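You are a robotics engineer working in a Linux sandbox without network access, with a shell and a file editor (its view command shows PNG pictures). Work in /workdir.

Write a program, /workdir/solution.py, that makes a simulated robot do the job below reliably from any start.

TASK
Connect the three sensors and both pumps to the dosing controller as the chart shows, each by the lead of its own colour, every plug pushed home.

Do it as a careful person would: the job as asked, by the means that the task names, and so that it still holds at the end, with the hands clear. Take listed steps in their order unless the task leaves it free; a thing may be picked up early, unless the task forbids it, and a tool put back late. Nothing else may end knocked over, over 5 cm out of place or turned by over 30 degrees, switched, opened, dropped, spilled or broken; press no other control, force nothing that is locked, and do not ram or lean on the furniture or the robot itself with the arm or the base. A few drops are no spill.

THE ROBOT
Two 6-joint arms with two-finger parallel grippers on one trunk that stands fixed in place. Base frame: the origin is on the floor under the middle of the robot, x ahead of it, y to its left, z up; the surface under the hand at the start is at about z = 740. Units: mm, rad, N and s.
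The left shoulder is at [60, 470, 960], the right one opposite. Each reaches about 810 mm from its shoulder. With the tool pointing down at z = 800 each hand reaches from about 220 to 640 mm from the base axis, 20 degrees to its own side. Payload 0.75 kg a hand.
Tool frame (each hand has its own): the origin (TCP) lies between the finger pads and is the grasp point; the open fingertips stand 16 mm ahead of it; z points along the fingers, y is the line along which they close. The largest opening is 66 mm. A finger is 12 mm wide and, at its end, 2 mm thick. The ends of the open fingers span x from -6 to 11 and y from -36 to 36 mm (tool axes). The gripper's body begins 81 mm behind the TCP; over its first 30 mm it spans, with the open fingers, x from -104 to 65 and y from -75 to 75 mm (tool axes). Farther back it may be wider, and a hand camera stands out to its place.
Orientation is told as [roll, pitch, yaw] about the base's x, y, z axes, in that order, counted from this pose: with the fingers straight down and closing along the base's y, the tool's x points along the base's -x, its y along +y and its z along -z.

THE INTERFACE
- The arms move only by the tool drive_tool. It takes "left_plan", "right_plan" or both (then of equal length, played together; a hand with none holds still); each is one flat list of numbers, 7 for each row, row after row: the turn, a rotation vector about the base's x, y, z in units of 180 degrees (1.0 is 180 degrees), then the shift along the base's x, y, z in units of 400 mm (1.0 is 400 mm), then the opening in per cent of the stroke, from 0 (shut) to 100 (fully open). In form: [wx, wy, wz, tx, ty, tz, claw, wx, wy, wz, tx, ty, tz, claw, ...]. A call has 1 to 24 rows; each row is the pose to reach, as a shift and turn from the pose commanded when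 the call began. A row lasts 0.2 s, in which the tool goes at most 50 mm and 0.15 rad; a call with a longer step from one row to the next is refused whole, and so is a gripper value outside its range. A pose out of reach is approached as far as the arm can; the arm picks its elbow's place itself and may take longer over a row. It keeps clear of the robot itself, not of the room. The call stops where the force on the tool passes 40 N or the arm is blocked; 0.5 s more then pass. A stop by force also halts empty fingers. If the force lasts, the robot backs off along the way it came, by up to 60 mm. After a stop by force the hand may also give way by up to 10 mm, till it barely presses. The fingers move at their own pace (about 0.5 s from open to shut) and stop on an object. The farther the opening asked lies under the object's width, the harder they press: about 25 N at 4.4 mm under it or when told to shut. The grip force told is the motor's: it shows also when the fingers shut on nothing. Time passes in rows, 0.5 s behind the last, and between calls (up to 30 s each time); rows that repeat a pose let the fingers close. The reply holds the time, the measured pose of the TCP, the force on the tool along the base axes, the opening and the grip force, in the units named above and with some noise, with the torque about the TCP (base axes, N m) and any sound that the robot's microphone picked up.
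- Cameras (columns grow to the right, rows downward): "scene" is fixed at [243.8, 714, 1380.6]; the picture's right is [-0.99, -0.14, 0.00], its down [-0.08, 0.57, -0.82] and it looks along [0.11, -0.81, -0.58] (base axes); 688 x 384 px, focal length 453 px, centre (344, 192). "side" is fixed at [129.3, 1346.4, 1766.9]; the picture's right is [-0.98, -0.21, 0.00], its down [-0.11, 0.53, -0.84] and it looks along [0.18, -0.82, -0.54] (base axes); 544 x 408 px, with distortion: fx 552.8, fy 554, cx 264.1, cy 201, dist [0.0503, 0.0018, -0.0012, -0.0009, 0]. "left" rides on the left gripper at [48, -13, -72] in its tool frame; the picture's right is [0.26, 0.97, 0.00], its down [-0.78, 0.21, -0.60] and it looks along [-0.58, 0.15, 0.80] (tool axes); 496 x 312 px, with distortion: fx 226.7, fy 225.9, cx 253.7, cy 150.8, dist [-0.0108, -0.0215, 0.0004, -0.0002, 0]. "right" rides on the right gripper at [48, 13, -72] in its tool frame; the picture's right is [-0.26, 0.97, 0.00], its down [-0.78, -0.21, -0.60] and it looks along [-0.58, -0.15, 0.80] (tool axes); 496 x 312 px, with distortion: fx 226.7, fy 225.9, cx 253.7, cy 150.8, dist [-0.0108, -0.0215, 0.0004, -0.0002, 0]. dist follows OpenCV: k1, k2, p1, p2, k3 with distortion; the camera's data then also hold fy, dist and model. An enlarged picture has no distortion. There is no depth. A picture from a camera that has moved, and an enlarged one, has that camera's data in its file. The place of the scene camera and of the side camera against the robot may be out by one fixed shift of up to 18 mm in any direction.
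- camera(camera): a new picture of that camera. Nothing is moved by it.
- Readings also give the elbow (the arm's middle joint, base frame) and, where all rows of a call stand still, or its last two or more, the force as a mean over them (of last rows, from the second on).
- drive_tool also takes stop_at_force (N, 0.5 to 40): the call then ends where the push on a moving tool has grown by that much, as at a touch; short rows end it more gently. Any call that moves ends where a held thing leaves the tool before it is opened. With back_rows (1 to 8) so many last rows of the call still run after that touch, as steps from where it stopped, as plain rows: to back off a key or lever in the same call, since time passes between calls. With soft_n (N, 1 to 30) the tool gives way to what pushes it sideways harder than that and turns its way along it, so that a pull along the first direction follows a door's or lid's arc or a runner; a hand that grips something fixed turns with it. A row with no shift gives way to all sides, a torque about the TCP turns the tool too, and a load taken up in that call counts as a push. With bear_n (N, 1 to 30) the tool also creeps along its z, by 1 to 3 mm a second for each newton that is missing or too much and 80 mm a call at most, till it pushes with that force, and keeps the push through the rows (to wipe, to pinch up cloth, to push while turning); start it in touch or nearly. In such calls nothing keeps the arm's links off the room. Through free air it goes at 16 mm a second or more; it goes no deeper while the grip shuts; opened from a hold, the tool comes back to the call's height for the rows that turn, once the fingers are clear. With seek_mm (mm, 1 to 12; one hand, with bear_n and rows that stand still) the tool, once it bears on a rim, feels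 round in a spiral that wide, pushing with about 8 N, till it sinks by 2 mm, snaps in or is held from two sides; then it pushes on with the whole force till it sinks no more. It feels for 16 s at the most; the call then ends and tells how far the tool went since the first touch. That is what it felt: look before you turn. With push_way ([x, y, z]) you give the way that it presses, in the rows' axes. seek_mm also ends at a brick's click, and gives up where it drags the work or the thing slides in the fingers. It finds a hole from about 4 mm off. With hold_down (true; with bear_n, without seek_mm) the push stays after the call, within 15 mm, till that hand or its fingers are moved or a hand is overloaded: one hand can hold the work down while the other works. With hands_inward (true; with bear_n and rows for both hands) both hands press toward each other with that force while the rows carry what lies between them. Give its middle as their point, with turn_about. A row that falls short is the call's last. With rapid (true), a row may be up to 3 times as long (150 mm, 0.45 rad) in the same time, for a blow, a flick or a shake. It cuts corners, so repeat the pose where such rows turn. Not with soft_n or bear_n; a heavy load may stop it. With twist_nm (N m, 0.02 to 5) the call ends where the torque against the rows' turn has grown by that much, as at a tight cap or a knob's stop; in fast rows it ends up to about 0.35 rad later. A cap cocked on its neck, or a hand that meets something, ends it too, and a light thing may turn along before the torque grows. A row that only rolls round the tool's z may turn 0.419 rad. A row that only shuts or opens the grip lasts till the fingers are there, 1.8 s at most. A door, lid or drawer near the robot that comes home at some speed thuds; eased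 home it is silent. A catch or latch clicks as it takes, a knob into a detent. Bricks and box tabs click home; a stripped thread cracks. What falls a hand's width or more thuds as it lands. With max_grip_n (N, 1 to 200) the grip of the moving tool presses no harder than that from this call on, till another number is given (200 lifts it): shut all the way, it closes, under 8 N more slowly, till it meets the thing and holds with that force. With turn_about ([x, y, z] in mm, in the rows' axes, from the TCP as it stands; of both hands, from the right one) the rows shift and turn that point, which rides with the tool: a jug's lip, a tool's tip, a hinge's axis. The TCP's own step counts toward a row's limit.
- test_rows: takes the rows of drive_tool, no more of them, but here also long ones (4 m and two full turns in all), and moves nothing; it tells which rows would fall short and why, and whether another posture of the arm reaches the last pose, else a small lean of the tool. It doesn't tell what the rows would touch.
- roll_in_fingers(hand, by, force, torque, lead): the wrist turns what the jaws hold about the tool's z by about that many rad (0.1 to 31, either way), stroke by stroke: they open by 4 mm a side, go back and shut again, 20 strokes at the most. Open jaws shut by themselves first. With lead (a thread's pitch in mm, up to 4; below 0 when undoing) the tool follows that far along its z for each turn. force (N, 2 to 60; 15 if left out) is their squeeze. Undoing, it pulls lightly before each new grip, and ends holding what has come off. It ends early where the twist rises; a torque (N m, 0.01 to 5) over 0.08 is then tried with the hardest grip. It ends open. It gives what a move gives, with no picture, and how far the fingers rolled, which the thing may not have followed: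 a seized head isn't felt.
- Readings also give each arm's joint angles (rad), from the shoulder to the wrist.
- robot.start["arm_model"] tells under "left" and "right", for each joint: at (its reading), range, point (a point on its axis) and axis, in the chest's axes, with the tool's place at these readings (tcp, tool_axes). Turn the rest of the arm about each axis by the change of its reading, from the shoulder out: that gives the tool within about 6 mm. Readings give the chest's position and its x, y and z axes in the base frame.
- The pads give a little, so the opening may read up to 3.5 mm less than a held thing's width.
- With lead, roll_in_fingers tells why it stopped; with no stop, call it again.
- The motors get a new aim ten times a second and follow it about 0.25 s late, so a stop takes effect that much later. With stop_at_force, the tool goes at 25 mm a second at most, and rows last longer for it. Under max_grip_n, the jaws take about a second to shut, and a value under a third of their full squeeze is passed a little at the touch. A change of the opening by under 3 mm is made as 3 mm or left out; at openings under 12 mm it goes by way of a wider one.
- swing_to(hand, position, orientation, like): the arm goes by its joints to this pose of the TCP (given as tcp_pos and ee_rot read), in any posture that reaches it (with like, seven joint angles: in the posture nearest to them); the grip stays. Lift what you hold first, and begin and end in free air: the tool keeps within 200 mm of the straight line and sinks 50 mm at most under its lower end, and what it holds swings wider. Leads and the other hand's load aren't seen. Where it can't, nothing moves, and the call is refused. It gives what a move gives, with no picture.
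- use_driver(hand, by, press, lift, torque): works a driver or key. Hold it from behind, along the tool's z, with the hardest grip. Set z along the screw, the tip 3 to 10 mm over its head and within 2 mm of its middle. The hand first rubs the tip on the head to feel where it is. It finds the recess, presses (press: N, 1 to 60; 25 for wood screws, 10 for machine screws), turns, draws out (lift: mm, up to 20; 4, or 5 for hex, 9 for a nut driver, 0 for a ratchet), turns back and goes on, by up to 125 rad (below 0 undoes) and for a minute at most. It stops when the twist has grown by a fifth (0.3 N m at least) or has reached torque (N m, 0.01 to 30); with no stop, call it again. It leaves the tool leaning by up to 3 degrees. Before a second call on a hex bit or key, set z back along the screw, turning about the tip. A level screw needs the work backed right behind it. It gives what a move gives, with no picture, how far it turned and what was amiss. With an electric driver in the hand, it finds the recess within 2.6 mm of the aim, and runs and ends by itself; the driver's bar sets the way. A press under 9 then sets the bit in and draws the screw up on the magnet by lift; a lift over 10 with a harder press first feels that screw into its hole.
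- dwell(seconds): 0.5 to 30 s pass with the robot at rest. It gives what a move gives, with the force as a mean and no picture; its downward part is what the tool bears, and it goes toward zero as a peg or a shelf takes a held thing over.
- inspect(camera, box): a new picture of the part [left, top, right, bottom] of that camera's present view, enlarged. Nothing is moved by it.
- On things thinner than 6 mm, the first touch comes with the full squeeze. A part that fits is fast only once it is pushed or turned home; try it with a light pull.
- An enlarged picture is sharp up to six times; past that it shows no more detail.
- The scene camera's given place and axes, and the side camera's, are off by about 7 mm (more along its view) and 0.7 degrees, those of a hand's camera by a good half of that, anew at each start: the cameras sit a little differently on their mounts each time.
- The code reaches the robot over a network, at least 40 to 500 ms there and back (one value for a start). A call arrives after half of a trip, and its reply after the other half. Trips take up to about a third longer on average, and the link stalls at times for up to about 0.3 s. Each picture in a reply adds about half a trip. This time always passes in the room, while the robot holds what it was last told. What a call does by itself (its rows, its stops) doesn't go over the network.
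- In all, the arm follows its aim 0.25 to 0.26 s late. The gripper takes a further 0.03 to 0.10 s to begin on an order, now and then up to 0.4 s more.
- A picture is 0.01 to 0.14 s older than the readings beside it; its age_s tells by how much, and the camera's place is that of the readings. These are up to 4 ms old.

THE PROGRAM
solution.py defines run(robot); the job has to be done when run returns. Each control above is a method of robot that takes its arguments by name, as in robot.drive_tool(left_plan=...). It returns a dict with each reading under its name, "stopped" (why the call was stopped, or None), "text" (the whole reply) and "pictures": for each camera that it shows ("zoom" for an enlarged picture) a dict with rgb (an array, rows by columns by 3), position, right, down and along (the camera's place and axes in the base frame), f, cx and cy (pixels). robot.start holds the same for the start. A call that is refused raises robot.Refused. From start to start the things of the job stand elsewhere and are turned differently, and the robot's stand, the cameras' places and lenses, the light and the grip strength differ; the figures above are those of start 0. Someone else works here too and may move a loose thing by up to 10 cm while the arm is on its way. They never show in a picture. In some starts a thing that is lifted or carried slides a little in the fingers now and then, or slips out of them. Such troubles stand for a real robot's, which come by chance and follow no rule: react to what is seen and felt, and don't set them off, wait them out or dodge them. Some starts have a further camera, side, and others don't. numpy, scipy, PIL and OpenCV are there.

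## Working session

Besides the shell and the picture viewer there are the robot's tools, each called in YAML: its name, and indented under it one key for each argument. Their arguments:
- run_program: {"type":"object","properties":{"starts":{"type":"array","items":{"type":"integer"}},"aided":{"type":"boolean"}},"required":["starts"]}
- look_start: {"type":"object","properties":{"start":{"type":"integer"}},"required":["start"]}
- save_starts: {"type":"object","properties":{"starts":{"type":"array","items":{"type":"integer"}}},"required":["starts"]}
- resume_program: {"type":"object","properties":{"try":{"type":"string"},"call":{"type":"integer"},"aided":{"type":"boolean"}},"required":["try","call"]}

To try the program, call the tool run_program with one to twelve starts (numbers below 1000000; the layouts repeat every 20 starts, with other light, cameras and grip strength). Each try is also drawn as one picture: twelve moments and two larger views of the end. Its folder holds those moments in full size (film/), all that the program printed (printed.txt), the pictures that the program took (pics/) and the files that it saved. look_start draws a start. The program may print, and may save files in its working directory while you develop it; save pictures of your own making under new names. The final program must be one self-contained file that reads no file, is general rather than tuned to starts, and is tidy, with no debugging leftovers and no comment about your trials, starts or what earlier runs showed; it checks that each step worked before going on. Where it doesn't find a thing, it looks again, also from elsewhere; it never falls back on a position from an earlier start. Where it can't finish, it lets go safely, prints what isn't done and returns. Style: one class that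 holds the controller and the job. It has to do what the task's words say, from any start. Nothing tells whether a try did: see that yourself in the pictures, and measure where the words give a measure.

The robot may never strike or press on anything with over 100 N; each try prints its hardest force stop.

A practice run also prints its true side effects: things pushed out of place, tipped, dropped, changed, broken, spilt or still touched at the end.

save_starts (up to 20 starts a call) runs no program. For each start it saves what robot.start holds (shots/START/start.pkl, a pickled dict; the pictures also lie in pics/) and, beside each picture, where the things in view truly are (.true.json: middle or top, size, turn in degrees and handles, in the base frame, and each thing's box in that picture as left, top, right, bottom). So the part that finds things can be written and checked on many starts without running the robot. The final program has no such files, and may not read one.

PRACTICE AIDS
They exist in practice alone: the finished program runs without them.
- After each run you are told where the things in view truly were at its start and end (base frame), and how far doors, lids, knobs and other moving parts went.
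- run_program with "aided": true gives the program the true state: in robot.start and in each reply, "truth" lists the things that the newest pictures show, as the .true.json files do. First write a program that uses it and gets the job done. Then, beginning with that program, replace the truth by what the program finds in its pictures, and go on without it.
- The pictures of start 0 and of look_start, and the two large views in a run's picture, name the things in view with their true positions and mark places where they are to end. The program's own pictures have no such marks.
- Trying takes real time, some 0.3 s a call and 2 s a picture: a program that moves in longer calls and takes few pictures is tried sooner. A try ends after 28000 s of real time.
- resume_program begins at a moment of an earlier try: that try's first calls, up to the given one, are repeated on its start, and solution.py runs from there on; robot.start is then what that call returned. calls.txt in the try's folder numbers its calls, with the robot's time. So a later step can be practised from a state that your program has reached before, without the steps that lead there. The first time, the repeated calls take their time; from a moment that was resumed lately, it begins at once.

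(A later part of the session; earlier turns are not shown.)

```bash
cd /workdir; ls; ls src dev runs; wc -l src/* dev/debug.py dev/e4.py; cat src/a_head.py
```

```text
dev
pics
runs
shots
solution.py
src
start0
dev:
ba.py
ba0.pkl
ba1.pkl
ba11.pkl
ba13.pkl
ba2.py
ba6.pkl
base.py
cam0.pkl
cam1.pkl
cam11.pkl
cam13.pkl
cam6.pkl
debug.py
e1.py
e2.py
e3.py
e4.py
fitarm.py
kin.py
m.png
m0.png
m1.png
m2.png
montage.py
o1
o2
obs0.pkl
obs1.pkl
obs11.pkl
obs13.pkl
obs6.pkl
show.py
tips.py
vis0.py
vis1.py

runs:
002_start0
003_start0
004_start0
005_start0
005_start1
005_start11
005_start13
005_start6

src:
a_head.py
b_core.py
  406 src/a_head.py
  291 src/b_core.py
   34 dev/debug.py
   57 dev/e4.py
  788 total
"""Connects the three sensors and both pumps to the dosing controller.

The hand cameras are the only eyes.  The row of coloured socket rings serves to find the
devices and to calibrate each arm; plugs are found, on the table and between the fingers, by
fitting their outline.  Poses are 4 x 4 matrices in the base frame; units are mm, rad and N.
"""
import itertools
from types import SimpleNamespace as Record

import cv2
import numpy as np

DEG = np.pi / 180
X, Y, Z = np.eye(3)
TABLE = 740.0

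# The leads, by the chart: hue, the device that each one serves, and the length of its pins.
HUE = {"blue": 222, "yellow": 46, "green": 139, "purple": 269, "red": 3}
DEVICE = {"blue": "pH sensor", "yellow": "REDOX sensor", "green": "TEMP sensor",
          "purple": "ENZYME pump", "red": "ACID pump"}
PIN = {"blue": 14.0, "yellow": 14.0, "green": 14.0, "purple": 10.0, "red": 10.0}

# The sockets in the frame of their row (x into the devices, y to the left along the row).
SOCKETS = {("blue", "device"): 315.0, ("yellow", "device"): 252.0, ("green", "device"): 189.0,
           ("blue", "controller"): 90.0, ("yellow", "controller"): 45.0,
           ("green", "controller"): 0.0, ("purple", "controller"): -60.0,
           ("red", "controller"): -110.0, ("purple", "device"): -220.0, ("red", "device"): -315.0}
SOCKET_HEIGHT = 45.0
DEVICE_TOP = 75.0
RING_RADIUS, RING_OUTER = 10.2, 12.3

# A plug in its own frame (x toward the pin, origin in the middle of its square body).
HALF_LENGTH, HALF_WIDTH, ROUNDING, BOOT = 13.0, 6.85, 2.4, 12.0

# The hand in the tool frame.
FINGERS_DOWN = np.diag([-1.0, 1.0, -1.0, 1.0])
STROKE = 66.0
TIP_CORNER = (8.6, 15.5)
JOINTS = [0, 1, 3, 4, 5, 6]
SIDE = {"left": 1, "right": -1}


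# ---------------------------------------------------------------- geometry

def rotation(vector):
    return cv2.Rodrigues(np.asarray(vector, float).reshape(3, 1))[0]


def rotation_vector(matrix):
    skew = np.array([matrix[2, 1] - matrix[1, 2], matrix[0, 2] - matrix[2, 0],
                     matrix[1, 0] - matrix[0, 1]]) / 2
    sine = np.linalg.norm(skew)
    return skew * np.arctan2(sine, (np.trace(matrix) - 1) / 2) / max(sine, 1e-12)


def pose(position=(0, 0, 0), roll=0.0, pitch=0.0, yaw=0.0):
    result = np.eye(4)
    result[:3, :3] = rotation(Z * yaw) @ rotation(Y * pitch) @ rotation(X * roll)
    result[:3, 3] = position
    return result


def inverse(frame):
    return np.linalg.inv(frame)


def carried(frame, points):
    return np.asarray(points, float) @ frame[:3, :3].T + frame[:3, 3]


def nudged(frame, change):
    """The frame shifted, and turned about its own origin, by six numbers in the outer axes."""
    result = frame.copy()
    result[:3, 3] += change[:3]
    result[:3, :3] = rotation(change[3:]) @ frame[:3, :3]
    return result


def change_between(start, end):
    return np.r_[end[:3, 3] - start[:3, 3], rotation_vector(end[:3, :3] @ start[:3, :3].T)]


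def raised(frame, height):
    return pose(Z * height) @ frame


def heading(frame):
    return np.arctan2(frame[1, 0], frame[0, 0])


def wrapped(angle):
    return (angle + np.pi) % (2 * np.pi) - np.pi


def angle_about(axis, start, end):
    return np.arctan2(np.linalg.det([axis, start, end]), start @ end - (axis @ start) * (axis @ end))


def grid(xs, ys, zs):
    return np.array(list(itertools.product(xs, ys, zs)), float)


def forward(arm, joints):
    """The tool's pose at these joint angles."""
    chain = np.eye(4)
    for axis, point, turn in zip(arm.axes, arm.points, joints - arm.at):
        link = np.eye(4)
        link[:3, :3] = rotation(axis * turn)
        link[:3, 3] = point - link[:3, :3] @ point
        chain = chain @ link
    return chain @ arm.home


def backward(arm, tool):
    """The joint angles for a pose, in the arm's starting posture; None if out of reach."""
    axes, (_, shoulder, elbow, _, wrist, _) = arm.axes, arm.points
    moved = tool @ inverse(arm.home)
    upper, fore, goal = elbow - shoulder, wrist - elbow, carried(moved, wrist) - shoulder
    cosine = (goal @ goal - upper @ upper - fore @ fore) / (2 * np.sqrt((upper @ upper) * (fore @ fore)))
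    if abs(cosine) > 1:
        return None
    turns = np.zeros(6)
    turns[0] = angle_about(axes[0], wrist - shoulder, goal)
    bend = angle_about(axes[2], upper, fore)
    turns[2] = np.sign(bend) * np.arccos(cosine) - bend
    swing, fold = rotation(axes[0] * turns[0]), rotation(axes[2] * turns[2])
    turns[1] = angle_about(axes[1], upper + fold @ fore, swing.T @ goal)
    rest = (swing @ rotation(axes[1] * turns[1]) @ fold).T @ moved[:3, :3]
    aim = rest @ axes[5]
    bend = angle_about(axes[4], axes[3], axes[5])
    turns[4] = np.sign(bend) * np.arccos(np.clip(aim @ axes[3], -1, 1)) - bend
    nod = rotation(axes[4] * turns[4])
    turns[3] = angle_about(axes[3], nod @ axes[5], aim)
    turns[5] = angle_about(axes[5], axes[4], (rotation(axes[3] * turns[3]) @ nod).T @ rest @ axes[4])
    return wrapped(arm.at + turns)


def jacobian(function, values, step=1e-5):
    """How the pose that the function gives changes with each of the values."""
    here = function(values)
    return np.array([change_between(here, function(values + d)) / step
                     for d in np.eye(len(values)) * step]).T


# ---------------------------------------------------------------- pictures

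def white_of(rgb):
    pixels = rgb.reshape(-1, 3)[::7].astype(float)
    bright = pixels.max(1)
    grey = bright - pixels.min(1) < 0.3 * bright
    return np.median(pixels[grey & (bright >= np.percentile(bright[grey], 55))], 0)


def tint(image, colour):
    """How much of the colour each white-balanced pixel has, and whether it is of that hue."""
    a = image[..., 0] - (image[..., 1] + image[..., 2]) / 2
    b = 0.866 * (image[..., 1] - image[..., 2])
    cosine, sine = np.cos(HUE[colour] * DEG), np.sin(HUE[colour] * DEG)
    amount = a * cosine + b * sine
    return amount, (np.abs(b * cosine - a * sine) < 0.36 * amount) & (amount > 0.05)


def coloured(image, colour, saturation=0.27):
    amount, of_hue = tint(image, colour)
    return of_hue & (amount > saturation * image.max(-1))


def project(view, points):
    local = (np.asarray(points, float) - view.camera[:3, 3]) @ view.camera[:3, :3]
    return view.centre + view.f * local[..., :2] / np.maximum(local[..., 2:], 1.0)


def rays(view, pixels):
    """Directions through the pixels, scaled to unit depth."""
    flat = (np.asarray(pixels, float) - view.centre) / view.f
    return flat @ view.camera[:3, :2].T + view.camera[:3, 2]


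def scale_at(view, point):
    """Pixels to a millimetre."""
    return view.f / max((point - view.camera[:3, 3]) @ view.camera[:3, 2], 1.0)


def in_picture(view, pixels, margin=2):
    size = np.array(view.image.shape[1::-1])
    return np.all((pixels >= margin) & (pixels < size - 1 - margin), axis=-1)


def sampled(image, pixels):
    pixels = np.clip(pixels, -1e4, 1e4).astype(np.float32)
    return cv2.remap(image, pixels[..., 0], pixels[..., 1], cv2.INTER_LINEAR,
                     borderMode=cv2.BORDER_REPLICATE)


def edge_slopes(view, points, normals, pivot):
    """How far points move along their picture normals as they are shifted or turned about a pivot."""
    offsets = points - view.camera[:3, 3]
    depth = (offsets @ view.camera[:3, 2])[:, None]
    across = normals @ view.camera[:3, :2].T
    slope = view.f / depth * (across - (across * offsets).sum(1, keepdims=True) / depth * view.camera[:3, 2])
    return np.c_[slope, np.cross(points - pivot, slope)]


def robust_step(slopes, errors, information, drift, tolerance, noise):
    """The change that best explains the errors, given a prior; far outliers count for little."""
    step = np.zeros(len(drift))
    for width in np.array([4, 2, 1, 1]) * tolerance:
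        weights = 1 / (1 + ((errors - slopes @ step) / width) ** 2) ** 2 / noise ** 2
        total = slopes.T @ (slopes * weights[:, None]) + information
        step = np.linalg.solve(total, slopes.T @ (weights * errors) - information @ drift)
    return step, total


def whole_rings(view):
    """Coloured rings with a dark middle, as (colour, pixel, place judged from the size)."""
    found = []
    for colour in HUE:
        mask = coloured(view.image, colour, 0.25).astype(np.uint8)
        contours, tree = cv2.findContours(mask, cv2.RETR_CCOMP, cv2.CHAIN_APPROX_NONE)
        for index, hole in enumerate(contours):
            if tree[0, index, 3] < 0 or len(hole) < 10:
                continue
            rim = contours[tree[0, index, 3]]
            area = cv2.contourArea(rim)
            pixel, diameters, _ = cv2.fitEllipse(rim)
            if (min(diameters) < 7 or not 0.15 < cv2.contourArea(hole) / area < 0.8
                    or abs(np.pi * diameters[0] * diameters[1] / 4 / area - 1) > 0.06
                    or sampled(view.image, np.array([[pixel]])).mean() > 0.6):
                continue
            depth = 2 * RING_OUTER * view.f / max(diameters)
            found.append((colour, np.array(pixel), view.camera[:3, 3] + rays(view, pixel) * depth))
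    return found


def ring_arcs(view, colour, socket, reach):
    """Where the middle of a ring's band is seen: (points of the ring, picture normals, pixels)."""
    angles = np.linspace(0, 2 * np.pi, 48, endpoint=False)
    spokes = np.c_[0 * angles, np.cos(angles), np.sin(angles)]
    step = 0.125
    radii = RING_RADIUS + np.arange(-reach - 3, reach + 3, step)
    pixels = project(view, carried(socket, spokes[:, None] * radii[None, :, None]))
    profiles = sampled(view.image, pixels)
    amounts, good = tint(profiles, colour)[0], coloured(profiles, colour, 0.2)
    near = np.abs(radii - RING_RADIUS) < reach
    hits = []
    for spoke, amount, usable in zip(spokes, amounts, good & near & in_picture(view, pixels).all(1)[:, None]):
        if not usable.any():
            continue
        peak = np.argmax(amount * usable)
        low = np.nonzero(amount < amount[peak] / 2)[0]
        if not (low < peak).any() or not (low > peak).any():
            continue
        first, last = low[low < peak][-1], low[low > peak][0]
        inner = radii[first] + step * (amount[peak] / 2 - amount[first]) / (amount[first + 1] - amount[first])
        outer = radii[last] - step * (amount[peak] / 2 - amount[last]) / (amount[last - 1] - amount[last])
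        if 2.6 < outer - inner < 4.4 + 2.5 / scale_at(view, socket[:3, 3]):
            hits.append(np.r_[spoke, (inner + outer) / 2])
    if len(hits) < 6:
        return np.zeros((0, 3)), np.zeros((0, 2)), np.zeros((0, 2))
    spokes, radii = np.array(hits)[:, :3], np.array(hits)[:, 3:]
    points = carried(socket, spokes * RING_RADIUS)
    along = project(view, carried(socket, spokes * RING_RADIUS + 0.1 * np.cross(X, spokes))) - project(view, points)
    normals = along[:, ::-1] * [1, -1] / np.linalg.norm(along, axis=1, keepdims=True)
    return points, normals, project(view, carried(socket, spokes * radii))


def plug_parts():
    """Surface points of a plug's convex parts: body, boot and the start of the cord."""
    a, b = np.meshgrid(*[np.linspace(0, np.pi / 2, 6)] * 2)
    corner = np.stack([np.cos(a) * np.cos(b), np.sin(a) * np.cos(b), np.sin(b)], -1).reshape(-1, 3)
    corner = (corner - 1) * ROUNDING + [HALF_LENGTH, HALF_WIDTH, HALF_WIDTH]
    angles = np.linspace(0, 2 * np.pi, 24, endpoint=False)

    def circle(behind, radius):
        return np.c_[0 * angles - HALF_LENGTH - behind, radius * np.cos(angles), radius * np.sin(angles)]

    return [np.vstack([corner * signs for signs in grid(*[(1, -1)] * 3)]),
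            np.vstack([circle(0, 4.8), circle(BOOT, 3.2)]),
            np.vstack([circle(BOOT, 2.6), circle(BOOT + 8, 3.0)])]


PLUG_PARTS = plug_parts()


def plug_outline(view, plug, count=70):
    """Points on the outline of a plug's body and boot, and their outward picture normals."""
    pixels = [project(view, carried(plug, part)).astype(np.float32) for part in PLUG_PARTS]
    hulls = [cv2.convexHull(p, returnPoints=False)[:, 0] for p in pixels]
    polygons = [p[hull] for p, hull in zip(pixels, hulls)]
    step = max(cv2.arcLength(polygons[0], True) / count, 0.05)
    points, normals = [], []
    for part in (0, 1):
        corners = PLUG_PARTS[part][hulls[part]]
        sides = np.roll(polygons[part], -1, 0) - polygons[part]
        lengths = np.linalg.norm(sides, axis=1) + 1e-9
        ends = np.cumsum(lengths)
        marks = np.arange(step / 2, ends[-1], step)
        side = np.searchsorted(ends, marks)
        share = (1 - (ends[side] - marks) / lengths[side])[:, None]
        free = np.array([all(cv2.pointPolygonTest(polygons[other], (float(u), float(v)), True) < -step / 2
                             for other in range(3) if other != part)
                         for u, v in polygons[part][side] + sides[side] * share], bool)
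        points.append((corners[side] * (1 - share) + np.roll(corners, -1, 0)[side] * share)[free])
        normals.append((sides[side, ::-1] * [1, -1] / lengths[side, None])[free])
    return carried(plug, np.vstack(points)), np.vstack(normals)


def colour_edges(view, colour, pixels, normals, reach):
    """How far along each normal the colour ends, and whether such an edge is there."""
    half = 5
    offsets = np.arange(-2 * reach - half - 2, 2 * reach + half + 3) / 2
    profiles = sampled(view.image, pixels[:, None] + normals[:, None] * offsets[None, :, None])
    inside = coloured(profiles, colour)
    ends = (inside[:, :-1] & ~inside[:, 1:])[:, half:-half]
    end = np.where(ends, np.abs(offsets[half:-half - 1]), 1e9).argmin(1)
    rows = np.arange(len(pixels))
    window = profiles[rows[:, None], end[:, None] + np.arange(2 * half + 2)]
    contrast = window[:, 0] - window[:, -1]
    axis = contrast - 0.75 * contrast.mean(1, keepdims=True)
    shares = ((window - window[:, -1:]) * axis[:, None]).sum(2) / np.maximum((contrast * axis).sum(1), 1e-6)[:, None]
    found = offsets[end] + (np.clip(shares, 0, 1).sum(1) - 0.5) / 2
    valid = (ends[rows, end] & inside[rows, end] & ~inside[rows, end + 2 * half + 1]
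             & in_picture(view, pixels + normals * found[:, None]))
    return found, valid


def fit_plug(view, colour, guess, spread, plug=None):
    """A plug's pose from its outline, and the share of the outline that agrees with it.

    The spread tells how far it may be from the guess, along and about its own axes.
    """
    axes = np.kron(np.eye(2), guess[:3, :3])
    information = axes @ np.diag(np.array(spread, float) ** -2) @ axes.T
    plug = guess if plug is None else plug
    for reach in (5, 3, 2, 1.2, 0.8, 0.8):
        scale = scale_at(view, plug[:3, 3])
        if not 0.2 < scale < 25:
            return guess, 0.0
        points, normals = plug_outline(view, plug)
        errors, valid = colour_edges(view, colour, project(view, points), normals, max(2, int(reach * scale + 1)))
        slopes = edge_slopes(view, points, normals, plug[:3, 3])
        tolerance = max(0.5, reach * scale / 4)
        step, _ = robust_step(slopes[valid], errors[valid], information, change_between(guess, plug),
                              tolerance, 2 * tolerance)
        plug = nudged(plug, step)
    return plug, np.mean(valid & (np.abs(errors - slopes @ step) < max(0.8, 0.35 * scale)))


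def outline_match(view, mask, plug, shifts, band=1.8):
    """For each shift of a plug, the share of its outline with colour inside and none outside."""
    points, normals = plug_outline(view, plug, 30)
    pixels = project(view, points[None] + shifts[:, None])
    normals = normals * band * scale_at(view, plug[:3, 3])
    return np.mean(sampled(mask, pixels - normals) * (1 - sampled(mask, pixels + normals)), axis=1)


def lying_plugs(view, colour, wanted):
    """The plugs of a colour that lie on the table at places that `wanted` accepts."""
    mask = coloured(view.image, colour, 0.3)
    thickness = cv2.distanceTransform(mask.astype(np.uint8), cv2.DIST_L2, 5)
    rows, columns = np.nonzero((thickness >= cv2.dilate(thickness, np.ones((5, 5)))) & (thickness > 2))
    directions = rays(view, np.c_[columns, rows])
    depths = (TABLE + 7 - view.camera[2, 3]) / np.minimum(directions[:, 2], -0.05)
    places = view.camera[:3, 3] + directions * depths[:, None]
    radii = (thickness[rows, columns] - 0.5) * depths / view.f
    mask, tried, found = mask.astype(np.float32), [], []
    for index in np.argsort(-radii):
        place = places[index]
        if (not 4.3 < radii[index] < 15 or directions[index, 2] > -0.25 or not wanted(place)
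                or any(np.linalg.norm(place - other) < 14 for other in tried)):
            continue
        tried.append(place)
        guesses = []
        for yaw in np.arange(24) * 15 * DEG:
            shifts = grid((-6, -3, 0, 3, 6), (-2, 0, 2), (0,)) @ rotation(Z * yaw).T
            match = outline_match(view, mask, pose(place, yaw=yaw), shifts)
            guesses.append((match.max(), yaw, place + shifts[match.argmax()]))
        guesses.sort(key=lambda guess: -guess[0])
        opposite = next(g for g in guesses if abs(wrapped(g[1] - guesses[0][1])) > 100 * DEG)
        fits = [fit_plug(view, colour, pose(at, yaw=yaw), (8, 8, 3, 0.08, 0.08, 0.3))
                for match, yaw, at in (guesses[0], opposite) if match > 0.35]
        if fits:
            plug, quality = max(fits, key=lambda fit: fit[1])
            if quality > 0.45 and all(np.linalg.norm(plug[:3, 3] - other.pose[:3, 3]) > 12 for other in found):
                found.append(Record(colour=colour, pose=plug, quality=quality,
                                    scale=scale_at(view, plug[:3, 3])))
    return found


def fingertip_rays(views):
    """Directions, in the camera's axes, to the corners of both fingertips, which stay dark in all views."""
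    dark = np.all([(v.image.max(2) < 0.55) & (np.ptp(v.image, axis=2) < 0.13) for v in views], axis=0)
    dark = cv2.morphologyEx(dark.astype(np.uint8), cv2.MORPH_OPEN,
                            cv2.getStructuringElement(cv2.MORPH_ELLIPSE, (5, 5)))
    labels = cv2.connectedComponents(dark)[1]
    view, corners = views[0], []
    for side, border in ((-1, labels[:, :5]), (1, labels[:, -5:])):
        if not border.any():
            return None
        rows, columns = np.nonzero(labels == np.bincount(border[border > 0]).argmax())
        x, y, z = (rays(view, np.c_[columns, rows]) @ view.tool[:3, :3]).T
        best = np.argmax(np.arctan2(x, z) - 0.5 * side * y / np.hypot(x, z))
        corners.append(np.array([x[best], y[best], z[best]]))
    return corners
```

```bash
cd /workdir; cat src/b_core.py; cat dev/debug.py; cat dev/e4.py
```

```text
class Trouble(Exception):
    """A step that did not work."""


class Wiring:
    """The controller of both arms, and the job."""

    # Unknowns of one arm: joint offsets, joint sag, the camera's shift and turn on its mount.
    ARM_SPREAD = np.r_[np.array([1.2, 1, 1, 2, 2, 2, 0.01, 0.5, 0.5, 0.7, 0.7, 0.01]) * DEG,
                       [5.0] * 3, [0.4 * DEG] * 3]
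    ROW_SPREAD = np.array([100, 100, 1.5, 8 * DEG])
    VIEW_SPREAD = np.r_[[0.8] * 3, [0.2 * DEG] * 3]
    FRICTION = np.array([5, 14, 9, 7, 6, 9]) * 1e-3

    def __init__(self, robot):
        self.robot = robot
        self.reply = robot.start
        self.arms = {name: self.new_arm(name, index) for index, name in enumerate(SIDE)}
        self.unknowns = np.zeros(40)
        self.covariance = np.diag(np.r_[self.ARM_SPREAD, self.ARM_SPREAD, self.ROW_SPREAD] ** 2)
        self.row_found = False
        self.plugged = set()

    def new_arm(self, name, index):
        start = self.robot.start
        model, chest = start["arm_model"][name], np.array(start["chest position"])
        axes = np.array(model["axis"], float)[JOINTS]
        home = pose(chest + model["tcp"])
        left, _, right = np.linalg.svd(np.array(model["tool_axes"]).T)
        home[:3, :3] = left @ right
        arm = Record(name=name, side=SIDE[name], slots=slice(18 * index, 18 * index + 18), home=home,
                     at=np.array(model["at"])[JOINTS], limits=np.array(model["range"])[JOINTS],
                     points=np.array(model["point"])[JOINTS] + chest,
                     axes=axes / np.linalg.norm(axes, axis=1, keepdims=True),
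                     white=white_of(start["pictures"][name]["rgb"]),
                     opening=STROKE, parked=False, held=None)
        arm.mount = inverse(self.read_pose(arm)) @ self.camera_pose(start["pictures"][name])
        arm.joints = backward(arm, self.read_pose(arm))
        arm.command = arm.joints.copy()
        arm.lag = np.c_[np.zeros(6), self.FRICTION]
        arm.lag_covariance = np.array([np.diag([0.02, 0.5 * f]) ** 2 for f in self.FRICTION])
        return arm

    # ------------------------------------------------------------ where things truly are

    def read_pose(self, arm):
        return pose(self.reply[arm.name + "_tcp_pos"], *self.reply[arm.name + "_ee_rot"]) @ FINGERS_DOWN

    @staticmethod
    def camera_pose(picture):
        camera = pose(picture["position"])
        left, _, right = np.linalg.svd(np.c_[picture["right"], picture["down"], picture["along"]])
        camera[:3, :3] = left @ right
        return camera

    def load(self, arm, joints):
        """The lever of the hand's weight about each joint, in half metres."""
        weight = pose((0, 0, -130))
        return -jacobian(lambda q: forward(arm, q) @ weight, joints)[2] / 500

    def joint_errors(self, arm, load, unknowns):
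        own = unknowns[arm.slots]
        return own[:6] + own[6:12] * load

    def true_tool(self, arm, joints=None):
        joints = arm.joints if joints is None else joints
        return forward(arm, joints + self.joint_errors(arm, self.load(arm, joints), self.unknowns))

    def joints_for(self, arm, tool):
        """What the joints read when the tool is truly at this pose."""
        joints = backward(arm, tool)
        if joints is None:
            raise Trouble("a pose is out of reach")
        return joints - self.joint_errors(arm, self.load(arm, joints), self.unknowns)

    def true_mount(self, arm, unknowns):
        return nudged(arm.mount, unknowns[arm.slots][12:])

    def row(self, unknowns=None):
        x, y, z, yaw = (self.unknowns if unknowns is None else unknowns)[36:40]
        return pose((x, y, TABLE + SOCKET_HEIGHT + z), yaw=yaw)

    def socket(self, key):
        return self.row() @ pose(Y * SOCKETS[key])

    def look(self, arm, box=None):
        """A picture from a hand's camera, of the whole view or of a box in it."""
        height, width = self.robot.start["pictures"][arm.name]["rgb"].shape[:2]
        box = [0, 0, width, height] if box is None else box
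        picture = self.robot.inspect(camera=arm.name, box=[float(edge) for edge in box])["pictures"]["zoom"]
        joints = backward(arm, self.camera_pose(picture) @ inverse(arm.mount))
        view = Record(arm=arm, image=(picture["rgb"] / arm.white).astype(np.float32), f=picture["f"],
                      centre=np.array([picture["cx"], picture["cy"]]),
                      joints=arm.joints if joints is None else joints)
        self.place_view(view, self.true_tool(arm, view.joints))
        return view

    def place_view(self, view, tool):
        view.tool = tool
        view.camera = tool @ self.true_mount(view.arm, self.unknowns)

    def look_at(self, arm, point, zoom):
        """An enlarged picture round a point that is given in the tool frame."""
        start = self.robot.start["pictures"][arm.name]
        size = np.array(start["rgb"].shape[1::-1], float)
        lens = Record(camera=self.true_mount(arm, self.unknowns), f=start["f"],
                      centre=np.array([start["cx"], start["cy"]]))
        corner = np.clip(project(lens, point) - size / zoom / 2, 0, size - size / zoom)
        return self.look(arm, np.r_[corner, corner + size / zoom])

    def calibrate_mount(self, arm, views):
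        """Finds where the camera sits on the hand from where it sees the open fingertips."""
        corners = fingertip_rays(views)
        if corners is None:
            return False
        width = self.reply[arm.name + "_grip_width"]
        slopes, errors = [], []
        for side, ray in zip((-1, 1), corners):
            across = np.linalg.svd(ray[None])[2][1:]
            slopes.append(across)
            errors.append(across @ ([TIP_CORNER[0], side * width / 2, TIP_CORNER[1]] - arm.mount[:3, 3]))
        slopes, errors = np.vstack(slopes), np.concatenate(errors)
        shift = np.linalg.lstsq(slopes, errors, rcond=None)[0]
        if np.abs(slopes @ shift - errors).max() > 1.0 or np.linalg.norm(shift) > 20:
            return False
        slots = np.arange(12, 15) + arm.slots.start
        self.unknowns[slots] = shift
        self.covariance[slots, slots] = 0.7 ** 2
        return True

    def match_rings(self, view):
        """Whole rings in the view, as (socket, pixel); the first time, this also places the row."""
        rings = [ring for ring in whole_rings(view) if abs(ring[2][2] - TABLE - SOCKET_HEIGHT) < 40]

        def matches(row, gate):
            pairs = {}
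            for (colour, pixel, place), key in itertools.product(rings, SOCKETS):
                gap = np.linalg.norm(carried(row, Y * SOCKETS[key]) - place)
                if key[0] == colour and gap < pairs.get(key, (gate,))[0]:
                    pairs[key] = (gap, pixel)
            return pairs

        if self.row_found:
            return {key: pixel for key, (_, pixel) in matches(self.row(), 45).items()}
        best = (0, None, {})
        for (colour, _, place), key, yaw in itertools.product(rings, SOCKETS, np.arange(-30, 31, 3) * DEG):
            if key[0] == colour:
                row = pose(place, yaw=yaw) @ pose(-Y * SOCKETS[key])
                pairs = matches(row, 22)
                score = sum(1 - gap / 44 for gap, _ in pairs.values())
                if score > best[0]:
                    best = (score, row, pairs)
        _, row, pairs = best
        if len(pairs) < 4:
            return {}
        self.unknowns[[36, 37, 39]] = row[0, 3], row[1, 3], heading(row)
        self.row_found = True
        return {key: pixel for key, (_, pixel) in pairs.items()}

    def sight_rings(self, view, rough=False, learn=True):
        """Fits the view to the socket rings in it, and tells how many points of each it saw.

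        With learn, the arm's calibration and the place of the row are updated as well.
        """
        centres = self.match_rings(view) if rough else {}
        if not self.row_found or (rough and not centres):
            return {}
        arm, load = view.arm, self.load(view.arm, view.joints)

        def camera_in_row(state):
            tool = forward(arm, view.joints + self.joint_errors(arm, load, state))
            return nudged(inverse(self.row(state)) @ tool @ self.true_mount(arm, state), state[40:])

        prior = np.r_[self.unknowns, np.zeros(6)]
        information = np.diag(np.r_[np.zeros(40), self.VIEW_SPREAD ** -2])
        information[:40, :40] = np.linalg.inv(self.covariance)
        state, seen, total = prior.copy(), {}, information
        chain = jacobian(camera_in_row, state)
        local = Record(**vars(view))
        for reach in [0, 0] * rough + [4.0, 2.0, 1.2]:
            local.camera = camera_in_row(state)
            if reach:
                sockets = {key: pose(Y * y) for key, y in SOCKETS.items()
                           if in_picture(local, project(local, Y * y), -60) and scale_at(local, Y * y) > 0.7}
                arcs = {key: ring_arcs(local, key[0], socket, reach) for key, socket in sockets.items()}
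            else:
                arcs = {key: (np.tile(Y * SOCKETS[key], (2, 1)), np.eye(2), np.tile(pixel, (2, 1)))
                        for key, pixel in centres.items()}
            seen = {key: len(arc[0]) for key, arc in arcs.items() if len(arc[0])}
            if not seen:
                return {}
            points, normals, pixels = (np.vstack(part) for part in zip(*arcs.values()))
            errors = ((pixels - project(local, points)) * normals).sum(1)
            slopes = -edge_slopes(local, points, normals, local.camera[:3, 3]) @ chain
            scale = scale_at(local, points.mean(0))
            tolerance = max(0.6, reach * scale / 4) if reach else 30.0
            step, total = robust_step(slopes, errors, information, state - prior, tolerance, 0.6 + 0.15 * scale)
            state += step
        if np.median(np.abs(errors - slopes @ step)) > 0.4 + 0.15 * scale:
            return {}
        if learn:
            self.unknowns, self.covariance = state[:40], np.linalg.inv(total)[:40, :40]
        self.place_view(view, self.row() @ camera_in_row(state) @ inverse(self.true_mount(arm, self.unknowns)))
        return seen

    # ------------------------------------------------------------ moving

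    def drive(self, arm, path, **options):
        """Sends commanded poses as rows of one call, and keeps track of where the command ends."""
        start = forward(arm, arm.command)
        rows = []
        for tool in path:
            change = change_between(start, tool)
            rows += [*change[3:] / np.pi, *change[:3] / 400, 100 * arm.opening / STROKE]
        self.reply = self.robot.drive_tool(**{arm.name + "_plan": [float(x) for x in rows]}, **options)
        arm.parked = False
        joints = backward(arm, self.read_pose(arm))
        arm.joints = np.array(self.reply[arm.name + "_joint angles"])[JOINTS] if joints is None else joints
        command = backward(arm, path[-1])
        if self.reply["stopped"] or command is None:
            command = arm.joints + arm.lag[:, 0]
            arm.lag_covariance[:, 0, 0] += 0.02 ** 2
        arm.command = command
        return not self.reply["stopped"]

    def path_to(self, arm, command, stride):
        """Poses on a straight line to a command; the tool turns as the joints would turn it."""
        start, end = forward(arm, arm.command), forward(arm, command)
        count = max(1, int(np.ceil(np.linalg.norm(end[:3, 3] - start[:3, 3]) / stride)))
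        while True:
            path = []
            for share in np.arange(1, count + 1) / count:
                swung = forward(arm, arm.command + (command - arm.command) * share)
                straight = swung.copy()
                straight[:3, 3] = start[:3, 3] + (end[:3, 3] - start[:3, 3]) * share
                joints = backward(arm, straight)
                path.append(straight if joints is not None and joints[2] > 0.35 else swung)
            steps = np.array([change_between(a, b) for a, b in zip([start] + path, path)])
            if np.linalg.norm(steps[:, 3:], axis=1).max() < 0.13 and np.linalg.norm(steps[:, :3], axis=1).max() < 48:
                return path
            count += 1 + count // 8

    def learn_lag(self, arm, before, asked):
        """Updates, for each joint, the middle and the width of the band in which friction holds it."""
        moved, lag = arm.joints - before, arm.command - arm.joints
        distance = np.linalg.norm(moved)
        for joint in range(6):
            arm.lag_covariance[joint] += np.diag([(0.001 + 0.015 * distance) ** 2, (0.0003 + 0.002 * distance) ** 2])
            slope = np.array([1.0, np.sign(asked[joint])])
            surprise = lag[joint] - slope @ arm.lag[joint]
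            if slope[1] and (moved[joint] * slope[1] > 0.003 or surprise * slope[1] > 0):
                spread = arm.lag_covariance[joint] @ slope
                gain = spread / (slope @ spread + 0.001 ** 2)
                arm.lag[joint] += gain * surprise
                arm.lag_covariance[joint] -= np.outer(gain, spread)
        arm.lag[:, 1] = np.clip(arm.lag[:, 1], 0.2 * self.FRICTION, 3 * self.FRICTION)

    def command_for(self, arm, joints):
        """The command that brings the joints to these angles against their friction."""
        asked = joints - arm.joints
        asked[np.abs(asked) < 0.0007] = 0
        middle, width = arm.lag.T
        resting = np.clip(arm.command, joints + middle - 0.6 * width, joints + middle + 0.6 * width)
        return np.where(asked == 0, resting, joints + middle + np.sign(asked) * width), asked

    def move(self, arm, tool, stride=35.0, settle=1):
        """Takes the tool to a true pose in one go, through free air."""
        before = arm.joints
        command, asked = self.command_for(arm, self.joints_for(arm, tool))
        path = self.path_to(arm, command, stride)
        path += path[-1:] * settle
        for first in range(0, len(path), 21):
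            if not self.drive(arm, path[first:first + 21]):
                raise Trouble("the arm was stopped: " + str(self.reply["stopped"]))
        self.learn_lag(arm, before, asked)

    def miss(self, arm, tool):
        return tool[:3, 3] - self.true_tool(arm)[:3, 3]

    def servo(self, arm, tool, tolerance, stride=35.0, tries=4):
        """Moves to a true pose, and again until the tool is within the tolerance of it."""
        for _ in range(tries):
            self.move(arm, tool, stride)
            if np.linalg.norm(self.miss(arm, tool)) < tolerance:
                break

    def set_opening(self, arm, opening):
        arm.opening = opening
        self.drive(arm, [forward(arm, arm.command)] * 3)
        return self.reply[arm.name + "_grip_width"]


# ================================================================ development hooks
import pickle, time, copy
np.set_printoptions(suppress=True, precision=1, linewidth=200)
LOG = []; _T0 = time.time(); _OUT = open("dbg.txt", "w")
def dbg(*a):
    print(*a, file=_OUT, flush=True)
def _wrap(name, after):
    old = getattr(Wiring, name)
    def new(self, *a, **k):
        r = old(self, *a, **k); after(self, r, *a, **k); return r
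    setattr(Wiring, name, new)
def _look(self, view, arm, box=None):
    view.n = len(LOG); view.t = self.reply.get("t"); view.call = self.robot._n; view.truth = self.reply.get("truth")
    view.unknowns = self.unknowns.copy(); LOG.append(view)
_wrap("look", _look)
def _rings(self, seen, view, **k):
    d = change_between(self.true_tool(view.arm, view.joints), view.tool); view.seen = seen; view.unknowns = self.unknowns.copy()
    dbg(f"  rings v{view.n}", {k[0][:2] + k[1][0]: v for k, v in seen.items()}, "local", d[:3], d[3:] / DEG, "row", self.unknowns[36:39], round(self.unknowns[39] / DEG, 2))
_wrap("sight_rings", _rings)
def _move(self, r, arm, tool, *a, **k):
    d = change_between(tool, self.true_tool(arm))
    dbg(f"  move {arm.name} c{self.robot._n} t{self.reply['t']} to", tool[:3, 3], "err", d[:3], d[3:] / DEG, "F", self.reply[arm.name + "_ft_force"], "lag", (arm.lag[:3] * 1000).round().astype(int).tolist())
_wrap("move", _move)
def _drive(self, r, arm, path, **k):
    extra = [l for l in self.reply["text"].split("\n") if not l.startswith(("t:", "left", "right", "chest"))]
    if extra: dbg(f"  !! c{self.robot._n} t{self.reply['t']}", extra)
_wrap("drive", _drive)
def save(job):
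    out = []
    for v in LOG:
        d = dict(vars(v)); d["rgb"] = np.clip(v.image * v.arm.white + 0.5, 0, 255).astype(np.uint8); d["white"] = v.arm.white; d["arm"] = v.arm.name; del d["image"]; out.append(d)
    pickle.dump(dict(views=out, start={k: v for k, v in job.robot.start.items()}, unknowns=job.unknowns), open("log.pkl", "wb"))
    dbg("wall", time.time() - _T0, "cpu", time.process_time())
def toolpose(p,roll=0,tilt=0,yaw=0): return pose(p,roll=0,pitch=0,yaw=yaw*DEG)@pose(roll=roll*DEG)@pose(pitch=-tilt*DEG)@FINGERS_DOWN
def grasp_in_plug(tilt):
    t=tilt*DEG; T=pose(pitch=-t)@FINGERS_DOWN
    h=1+16*np.cos(t)+8.6*np.sin(t)-7
    T[:3,3]=(-1.5+2.5*np.cos(t)-10*np.sin(t),0,h); return T
def calib(j,arm):
    s=arm.side; vs=[]
    for p in ((300,200*s,900),(280,100*s,920)):
        j.move(arm,toolpose(p)); vs.append(j.look_at(arm,(8,0,15),2.0))
    dbg('mount',j.calibrate_mount(arm,vs),j.unknowns[arm.slots][12:15])
    for p,r,t,y in (((340,30,870),0,25,0),((350,200,850),20,25,10),((360,100,850),0,15,-40),((370,60,830),-20,30,15)):
        j.move(arm,toolpose((p[0],p[1]*s,p[2]),r*s,t,y*s)); v=j.look_at(arm,(0,0,0),1.2); j.sight_rings(v,rough=True)
    dbg('unknowns',j.unknowns[arm.slots][:12]/DEG,j.unknowns[arm.slots][12:15],j.unknowns[arm.slots][15:]/DEG)
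def pick(j,arm,col,plug,tilt):
    G=grasp_in_plug(tilt); arm.opening=30
    j.move(arm,raised(plug@G,90)); j.move(arm,raised(plug@G,40))
    v=j.look_at(arm,carried(inverse(j.true_tool(arm)),plug[:3,3]),1.8)
    F=lying_plugs(v,col,lambda p:np.linalg.norm(p-plug[:3,3])<20); dbg('near',[(f.pose[:3,3],round(heading(f.pose)/DEG,1),f.quality) for f in F])
    plug=pose(np.r_[F[0].pose[:2,3],747],yaw=heading(F[0].pose))
    j.servo(arm,raised(plug@G,16),1.5); j.servo(arm,plug@G,1.5,stride=8,tries=2)
    dbg('width',j.set_opening(arm,0))
    j.move(arm,raised(plug@G,60),stride=15); arm.held=inverse(G); measure(j,arm,col)
def measure(j,arm,col,zoom=3.0,rings=False):
    v=j.look_at(arm,carried(arm.held,(2,0,0)),zoom)
    if rings: j.sight_rings(v,learn=False)
    p,q=fit_plug(v,col,v.tool@arm.held,(4,1,3,.04,.12,.04)); v.plug=p
    new=inverse(v.tool)@p; d=inverse(arm.held)@new
    dbg(f'held v{v.n} q{q:.2f} change',d[:3,3],rotation_vector(d[:3,:3])/DEG); arm.held=new; return v
def report(j,arm,key,tag):
    d=inverse(j.socket(key))@j.true_tool(arm)@arm.held@pose(X*(13+PIN[key[0]]))
    tr=[t for t in j.reply.get('truth',[]) if t['name']==key[0]+' plug' and t['centre'][2]>765]
    dbg(tag,'tip',d[:3,3],'ang',rotation_vector(d[:3,:3])/DEG,'F',j.reply[arm.name+'_ft_force'],'w',j.reply[arm.name+'_grip_width'],[(t['centre'],t['tilt']) for t in tr])
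def run(robot):
    j=Wiring(robot)
    try:
        L,R=j.arms['left'],j.arms['right']
        j.move(R,toolpose((250,-380,1000)))
        calib(j,L)
        j.move(L,toolpose((290,80,960))); v=j.look(L)
        F=lying_plugs(v,'green',lambda p:p[0]<520); dbg([(f.pose[:3,3],round(heading(f.pose)/DEG,1),f.quality) for f in F])
        f=min(F,key=lambda f:f.pose[0,3]); plug=pose(np.r_[f.pose[:2,3],747],yaw=heading(f.pose))
        pick(j,L,'green',plug,22)
        key=('green','device')
        def at(x,y=0,z=0): return j.socket(key)@pose((x-27,y,z))@inverse(L.held)
        j.move(L,at(-40,0,30),stride=20); v=j.look_at(L,(0,0,15),1.5); j.sight_rings(v); measure(j,L,'green')
        j.servo(L,at(-28),2)
        for x in (-20,-12,-6): j.move(L,at(x)); report(j,L,key,f'x{x}')
        v=measure(j,L,'green',rings=True); d=inverse(j.socket(key))@v.plug@pose(X*27); dbg('seen tip',d[:3,3],rotation_vector(d[:3,:3])/DEG)
        fix=d[:3,3]-(inverse(j.socket(key))@j.true_tool(L,v.joints)@L.held@pose(X*27))[:3,3]
        j.move(L,at(-2,-fix[1],-fix[2])); report(j,L,key,'x-2')
        v=measure(j,L,'green',rings=True); d=inverse(j.socket(key))@v.plug@pose(X*27); dbg('seen tip',d[:3,3],rotation_vector(d[:3,:3])/DEG)
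        for x in (1,4,7,10,13,16,19,22,25,28):
            c,_=j.command_for(L,j.joints_for(L,at(x,-fix[1],-fix[2])))
            j.drive(L,[forward(L,c)]*3); report(j,L,key,f'push{x}')
            if x in (7,16,28): v=measure(j,L,'green',rings=True); d=inverse(j.socket(key))@v.plug@pose(X*27); dbg('seen tip',d[:3,3],rotation_vector(d[:3,:3])/DEG)
        j.move(L,j.true_tool(L)); j.set_opening(L,28); j.move(L,pose((-30,0,50))@j.true_tool(L)); j.look(L)
    finally: save(j)
```

run_program:
  starts: [0]
  aided: true

```text
start 0: the program ran to its end; ended at 85 s after 55 calls; force stops 4, the hardest at 40 N; side effects: none; picture: runs/006_start0/film.png
truly, at the start (base frame, mm): blue lead middle [322.0, 122.0, 744.0]; blue plug middle [255.0, -3.0, 747.0], turned 136.0 degrees; blue plug middle [294.0, -11.0, 747.0], turned -164.0 degrees; yellow lead middle [344.0, 140.0, 745.0]; yellow plug middle [347.0, 0.0, 747.0], turned -61.0 degrees; yellow plug middle [385.0, 7.0, 747.0], turned -67.0 degrees; green lead middle [400.0, 178.0, 745.0]; green plug middle [438.0, 44.0, 747.0], turned 14.0 degrees; green plug middle [477.0, 61.0, 747.0], turned 26.0 degrees; purple lead middle [377.0, -227.0, 743.0]; purple plug middle [314.0, -103.0, 747.0], turned 117.0 degrees; purple plug middle [353.0, -94.0, 747.0], turned -50.0 degrees; red lead middle [438.0, -288.0, 744.0]; red plug middle [439.0, -151.0, 747.0], turned -129.0 degrees; red plug middle [478.0, -157.0, 747.0], turned 177.0 degrees
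truly, at the end (base frame, mm): blue lead middle [320.0, 123.0, 744.0]; blue plug middle [255.0, -3.0, 747.0], turned 168.0 degrees; blue plug middle [294.0, -11.0, 747.0], turned -145.0 degrees; yellow lead middle [340.0, 139.0, 745.0]; yellow plug middle [347.0, 0.0, 747.0], turned -79.0 degrees; yellow plug middle [384.0, 8.0, 747.0], turned -67.0 degrees; green lead middle [402.0, 195.0, 745.0]; green plug middle [504.0, 181.0, 748.0], turned 9.0 degrees; green plug middle [476.0, 61.0, 747.0], turned 31.0 degrees; purple lead middle [377.0, -227.0, 743.0]; purple plug middle [314.0, -103.0, 747.0], turned 117.0 degrees; purple plug middle [353.0, -94.0, 747.0], turned -50.0 degrees; red lead middle [438.0, -288.0, 744.0]; red plug middle [439.0, -151.0, 747.0], turned -129.0 degrees; red plug middle [478.0, -157.0, 747.0], turned 177.0 degrees; lead chart middle [777.0, -103.0, 873.0], turned -99.0 degrees
```

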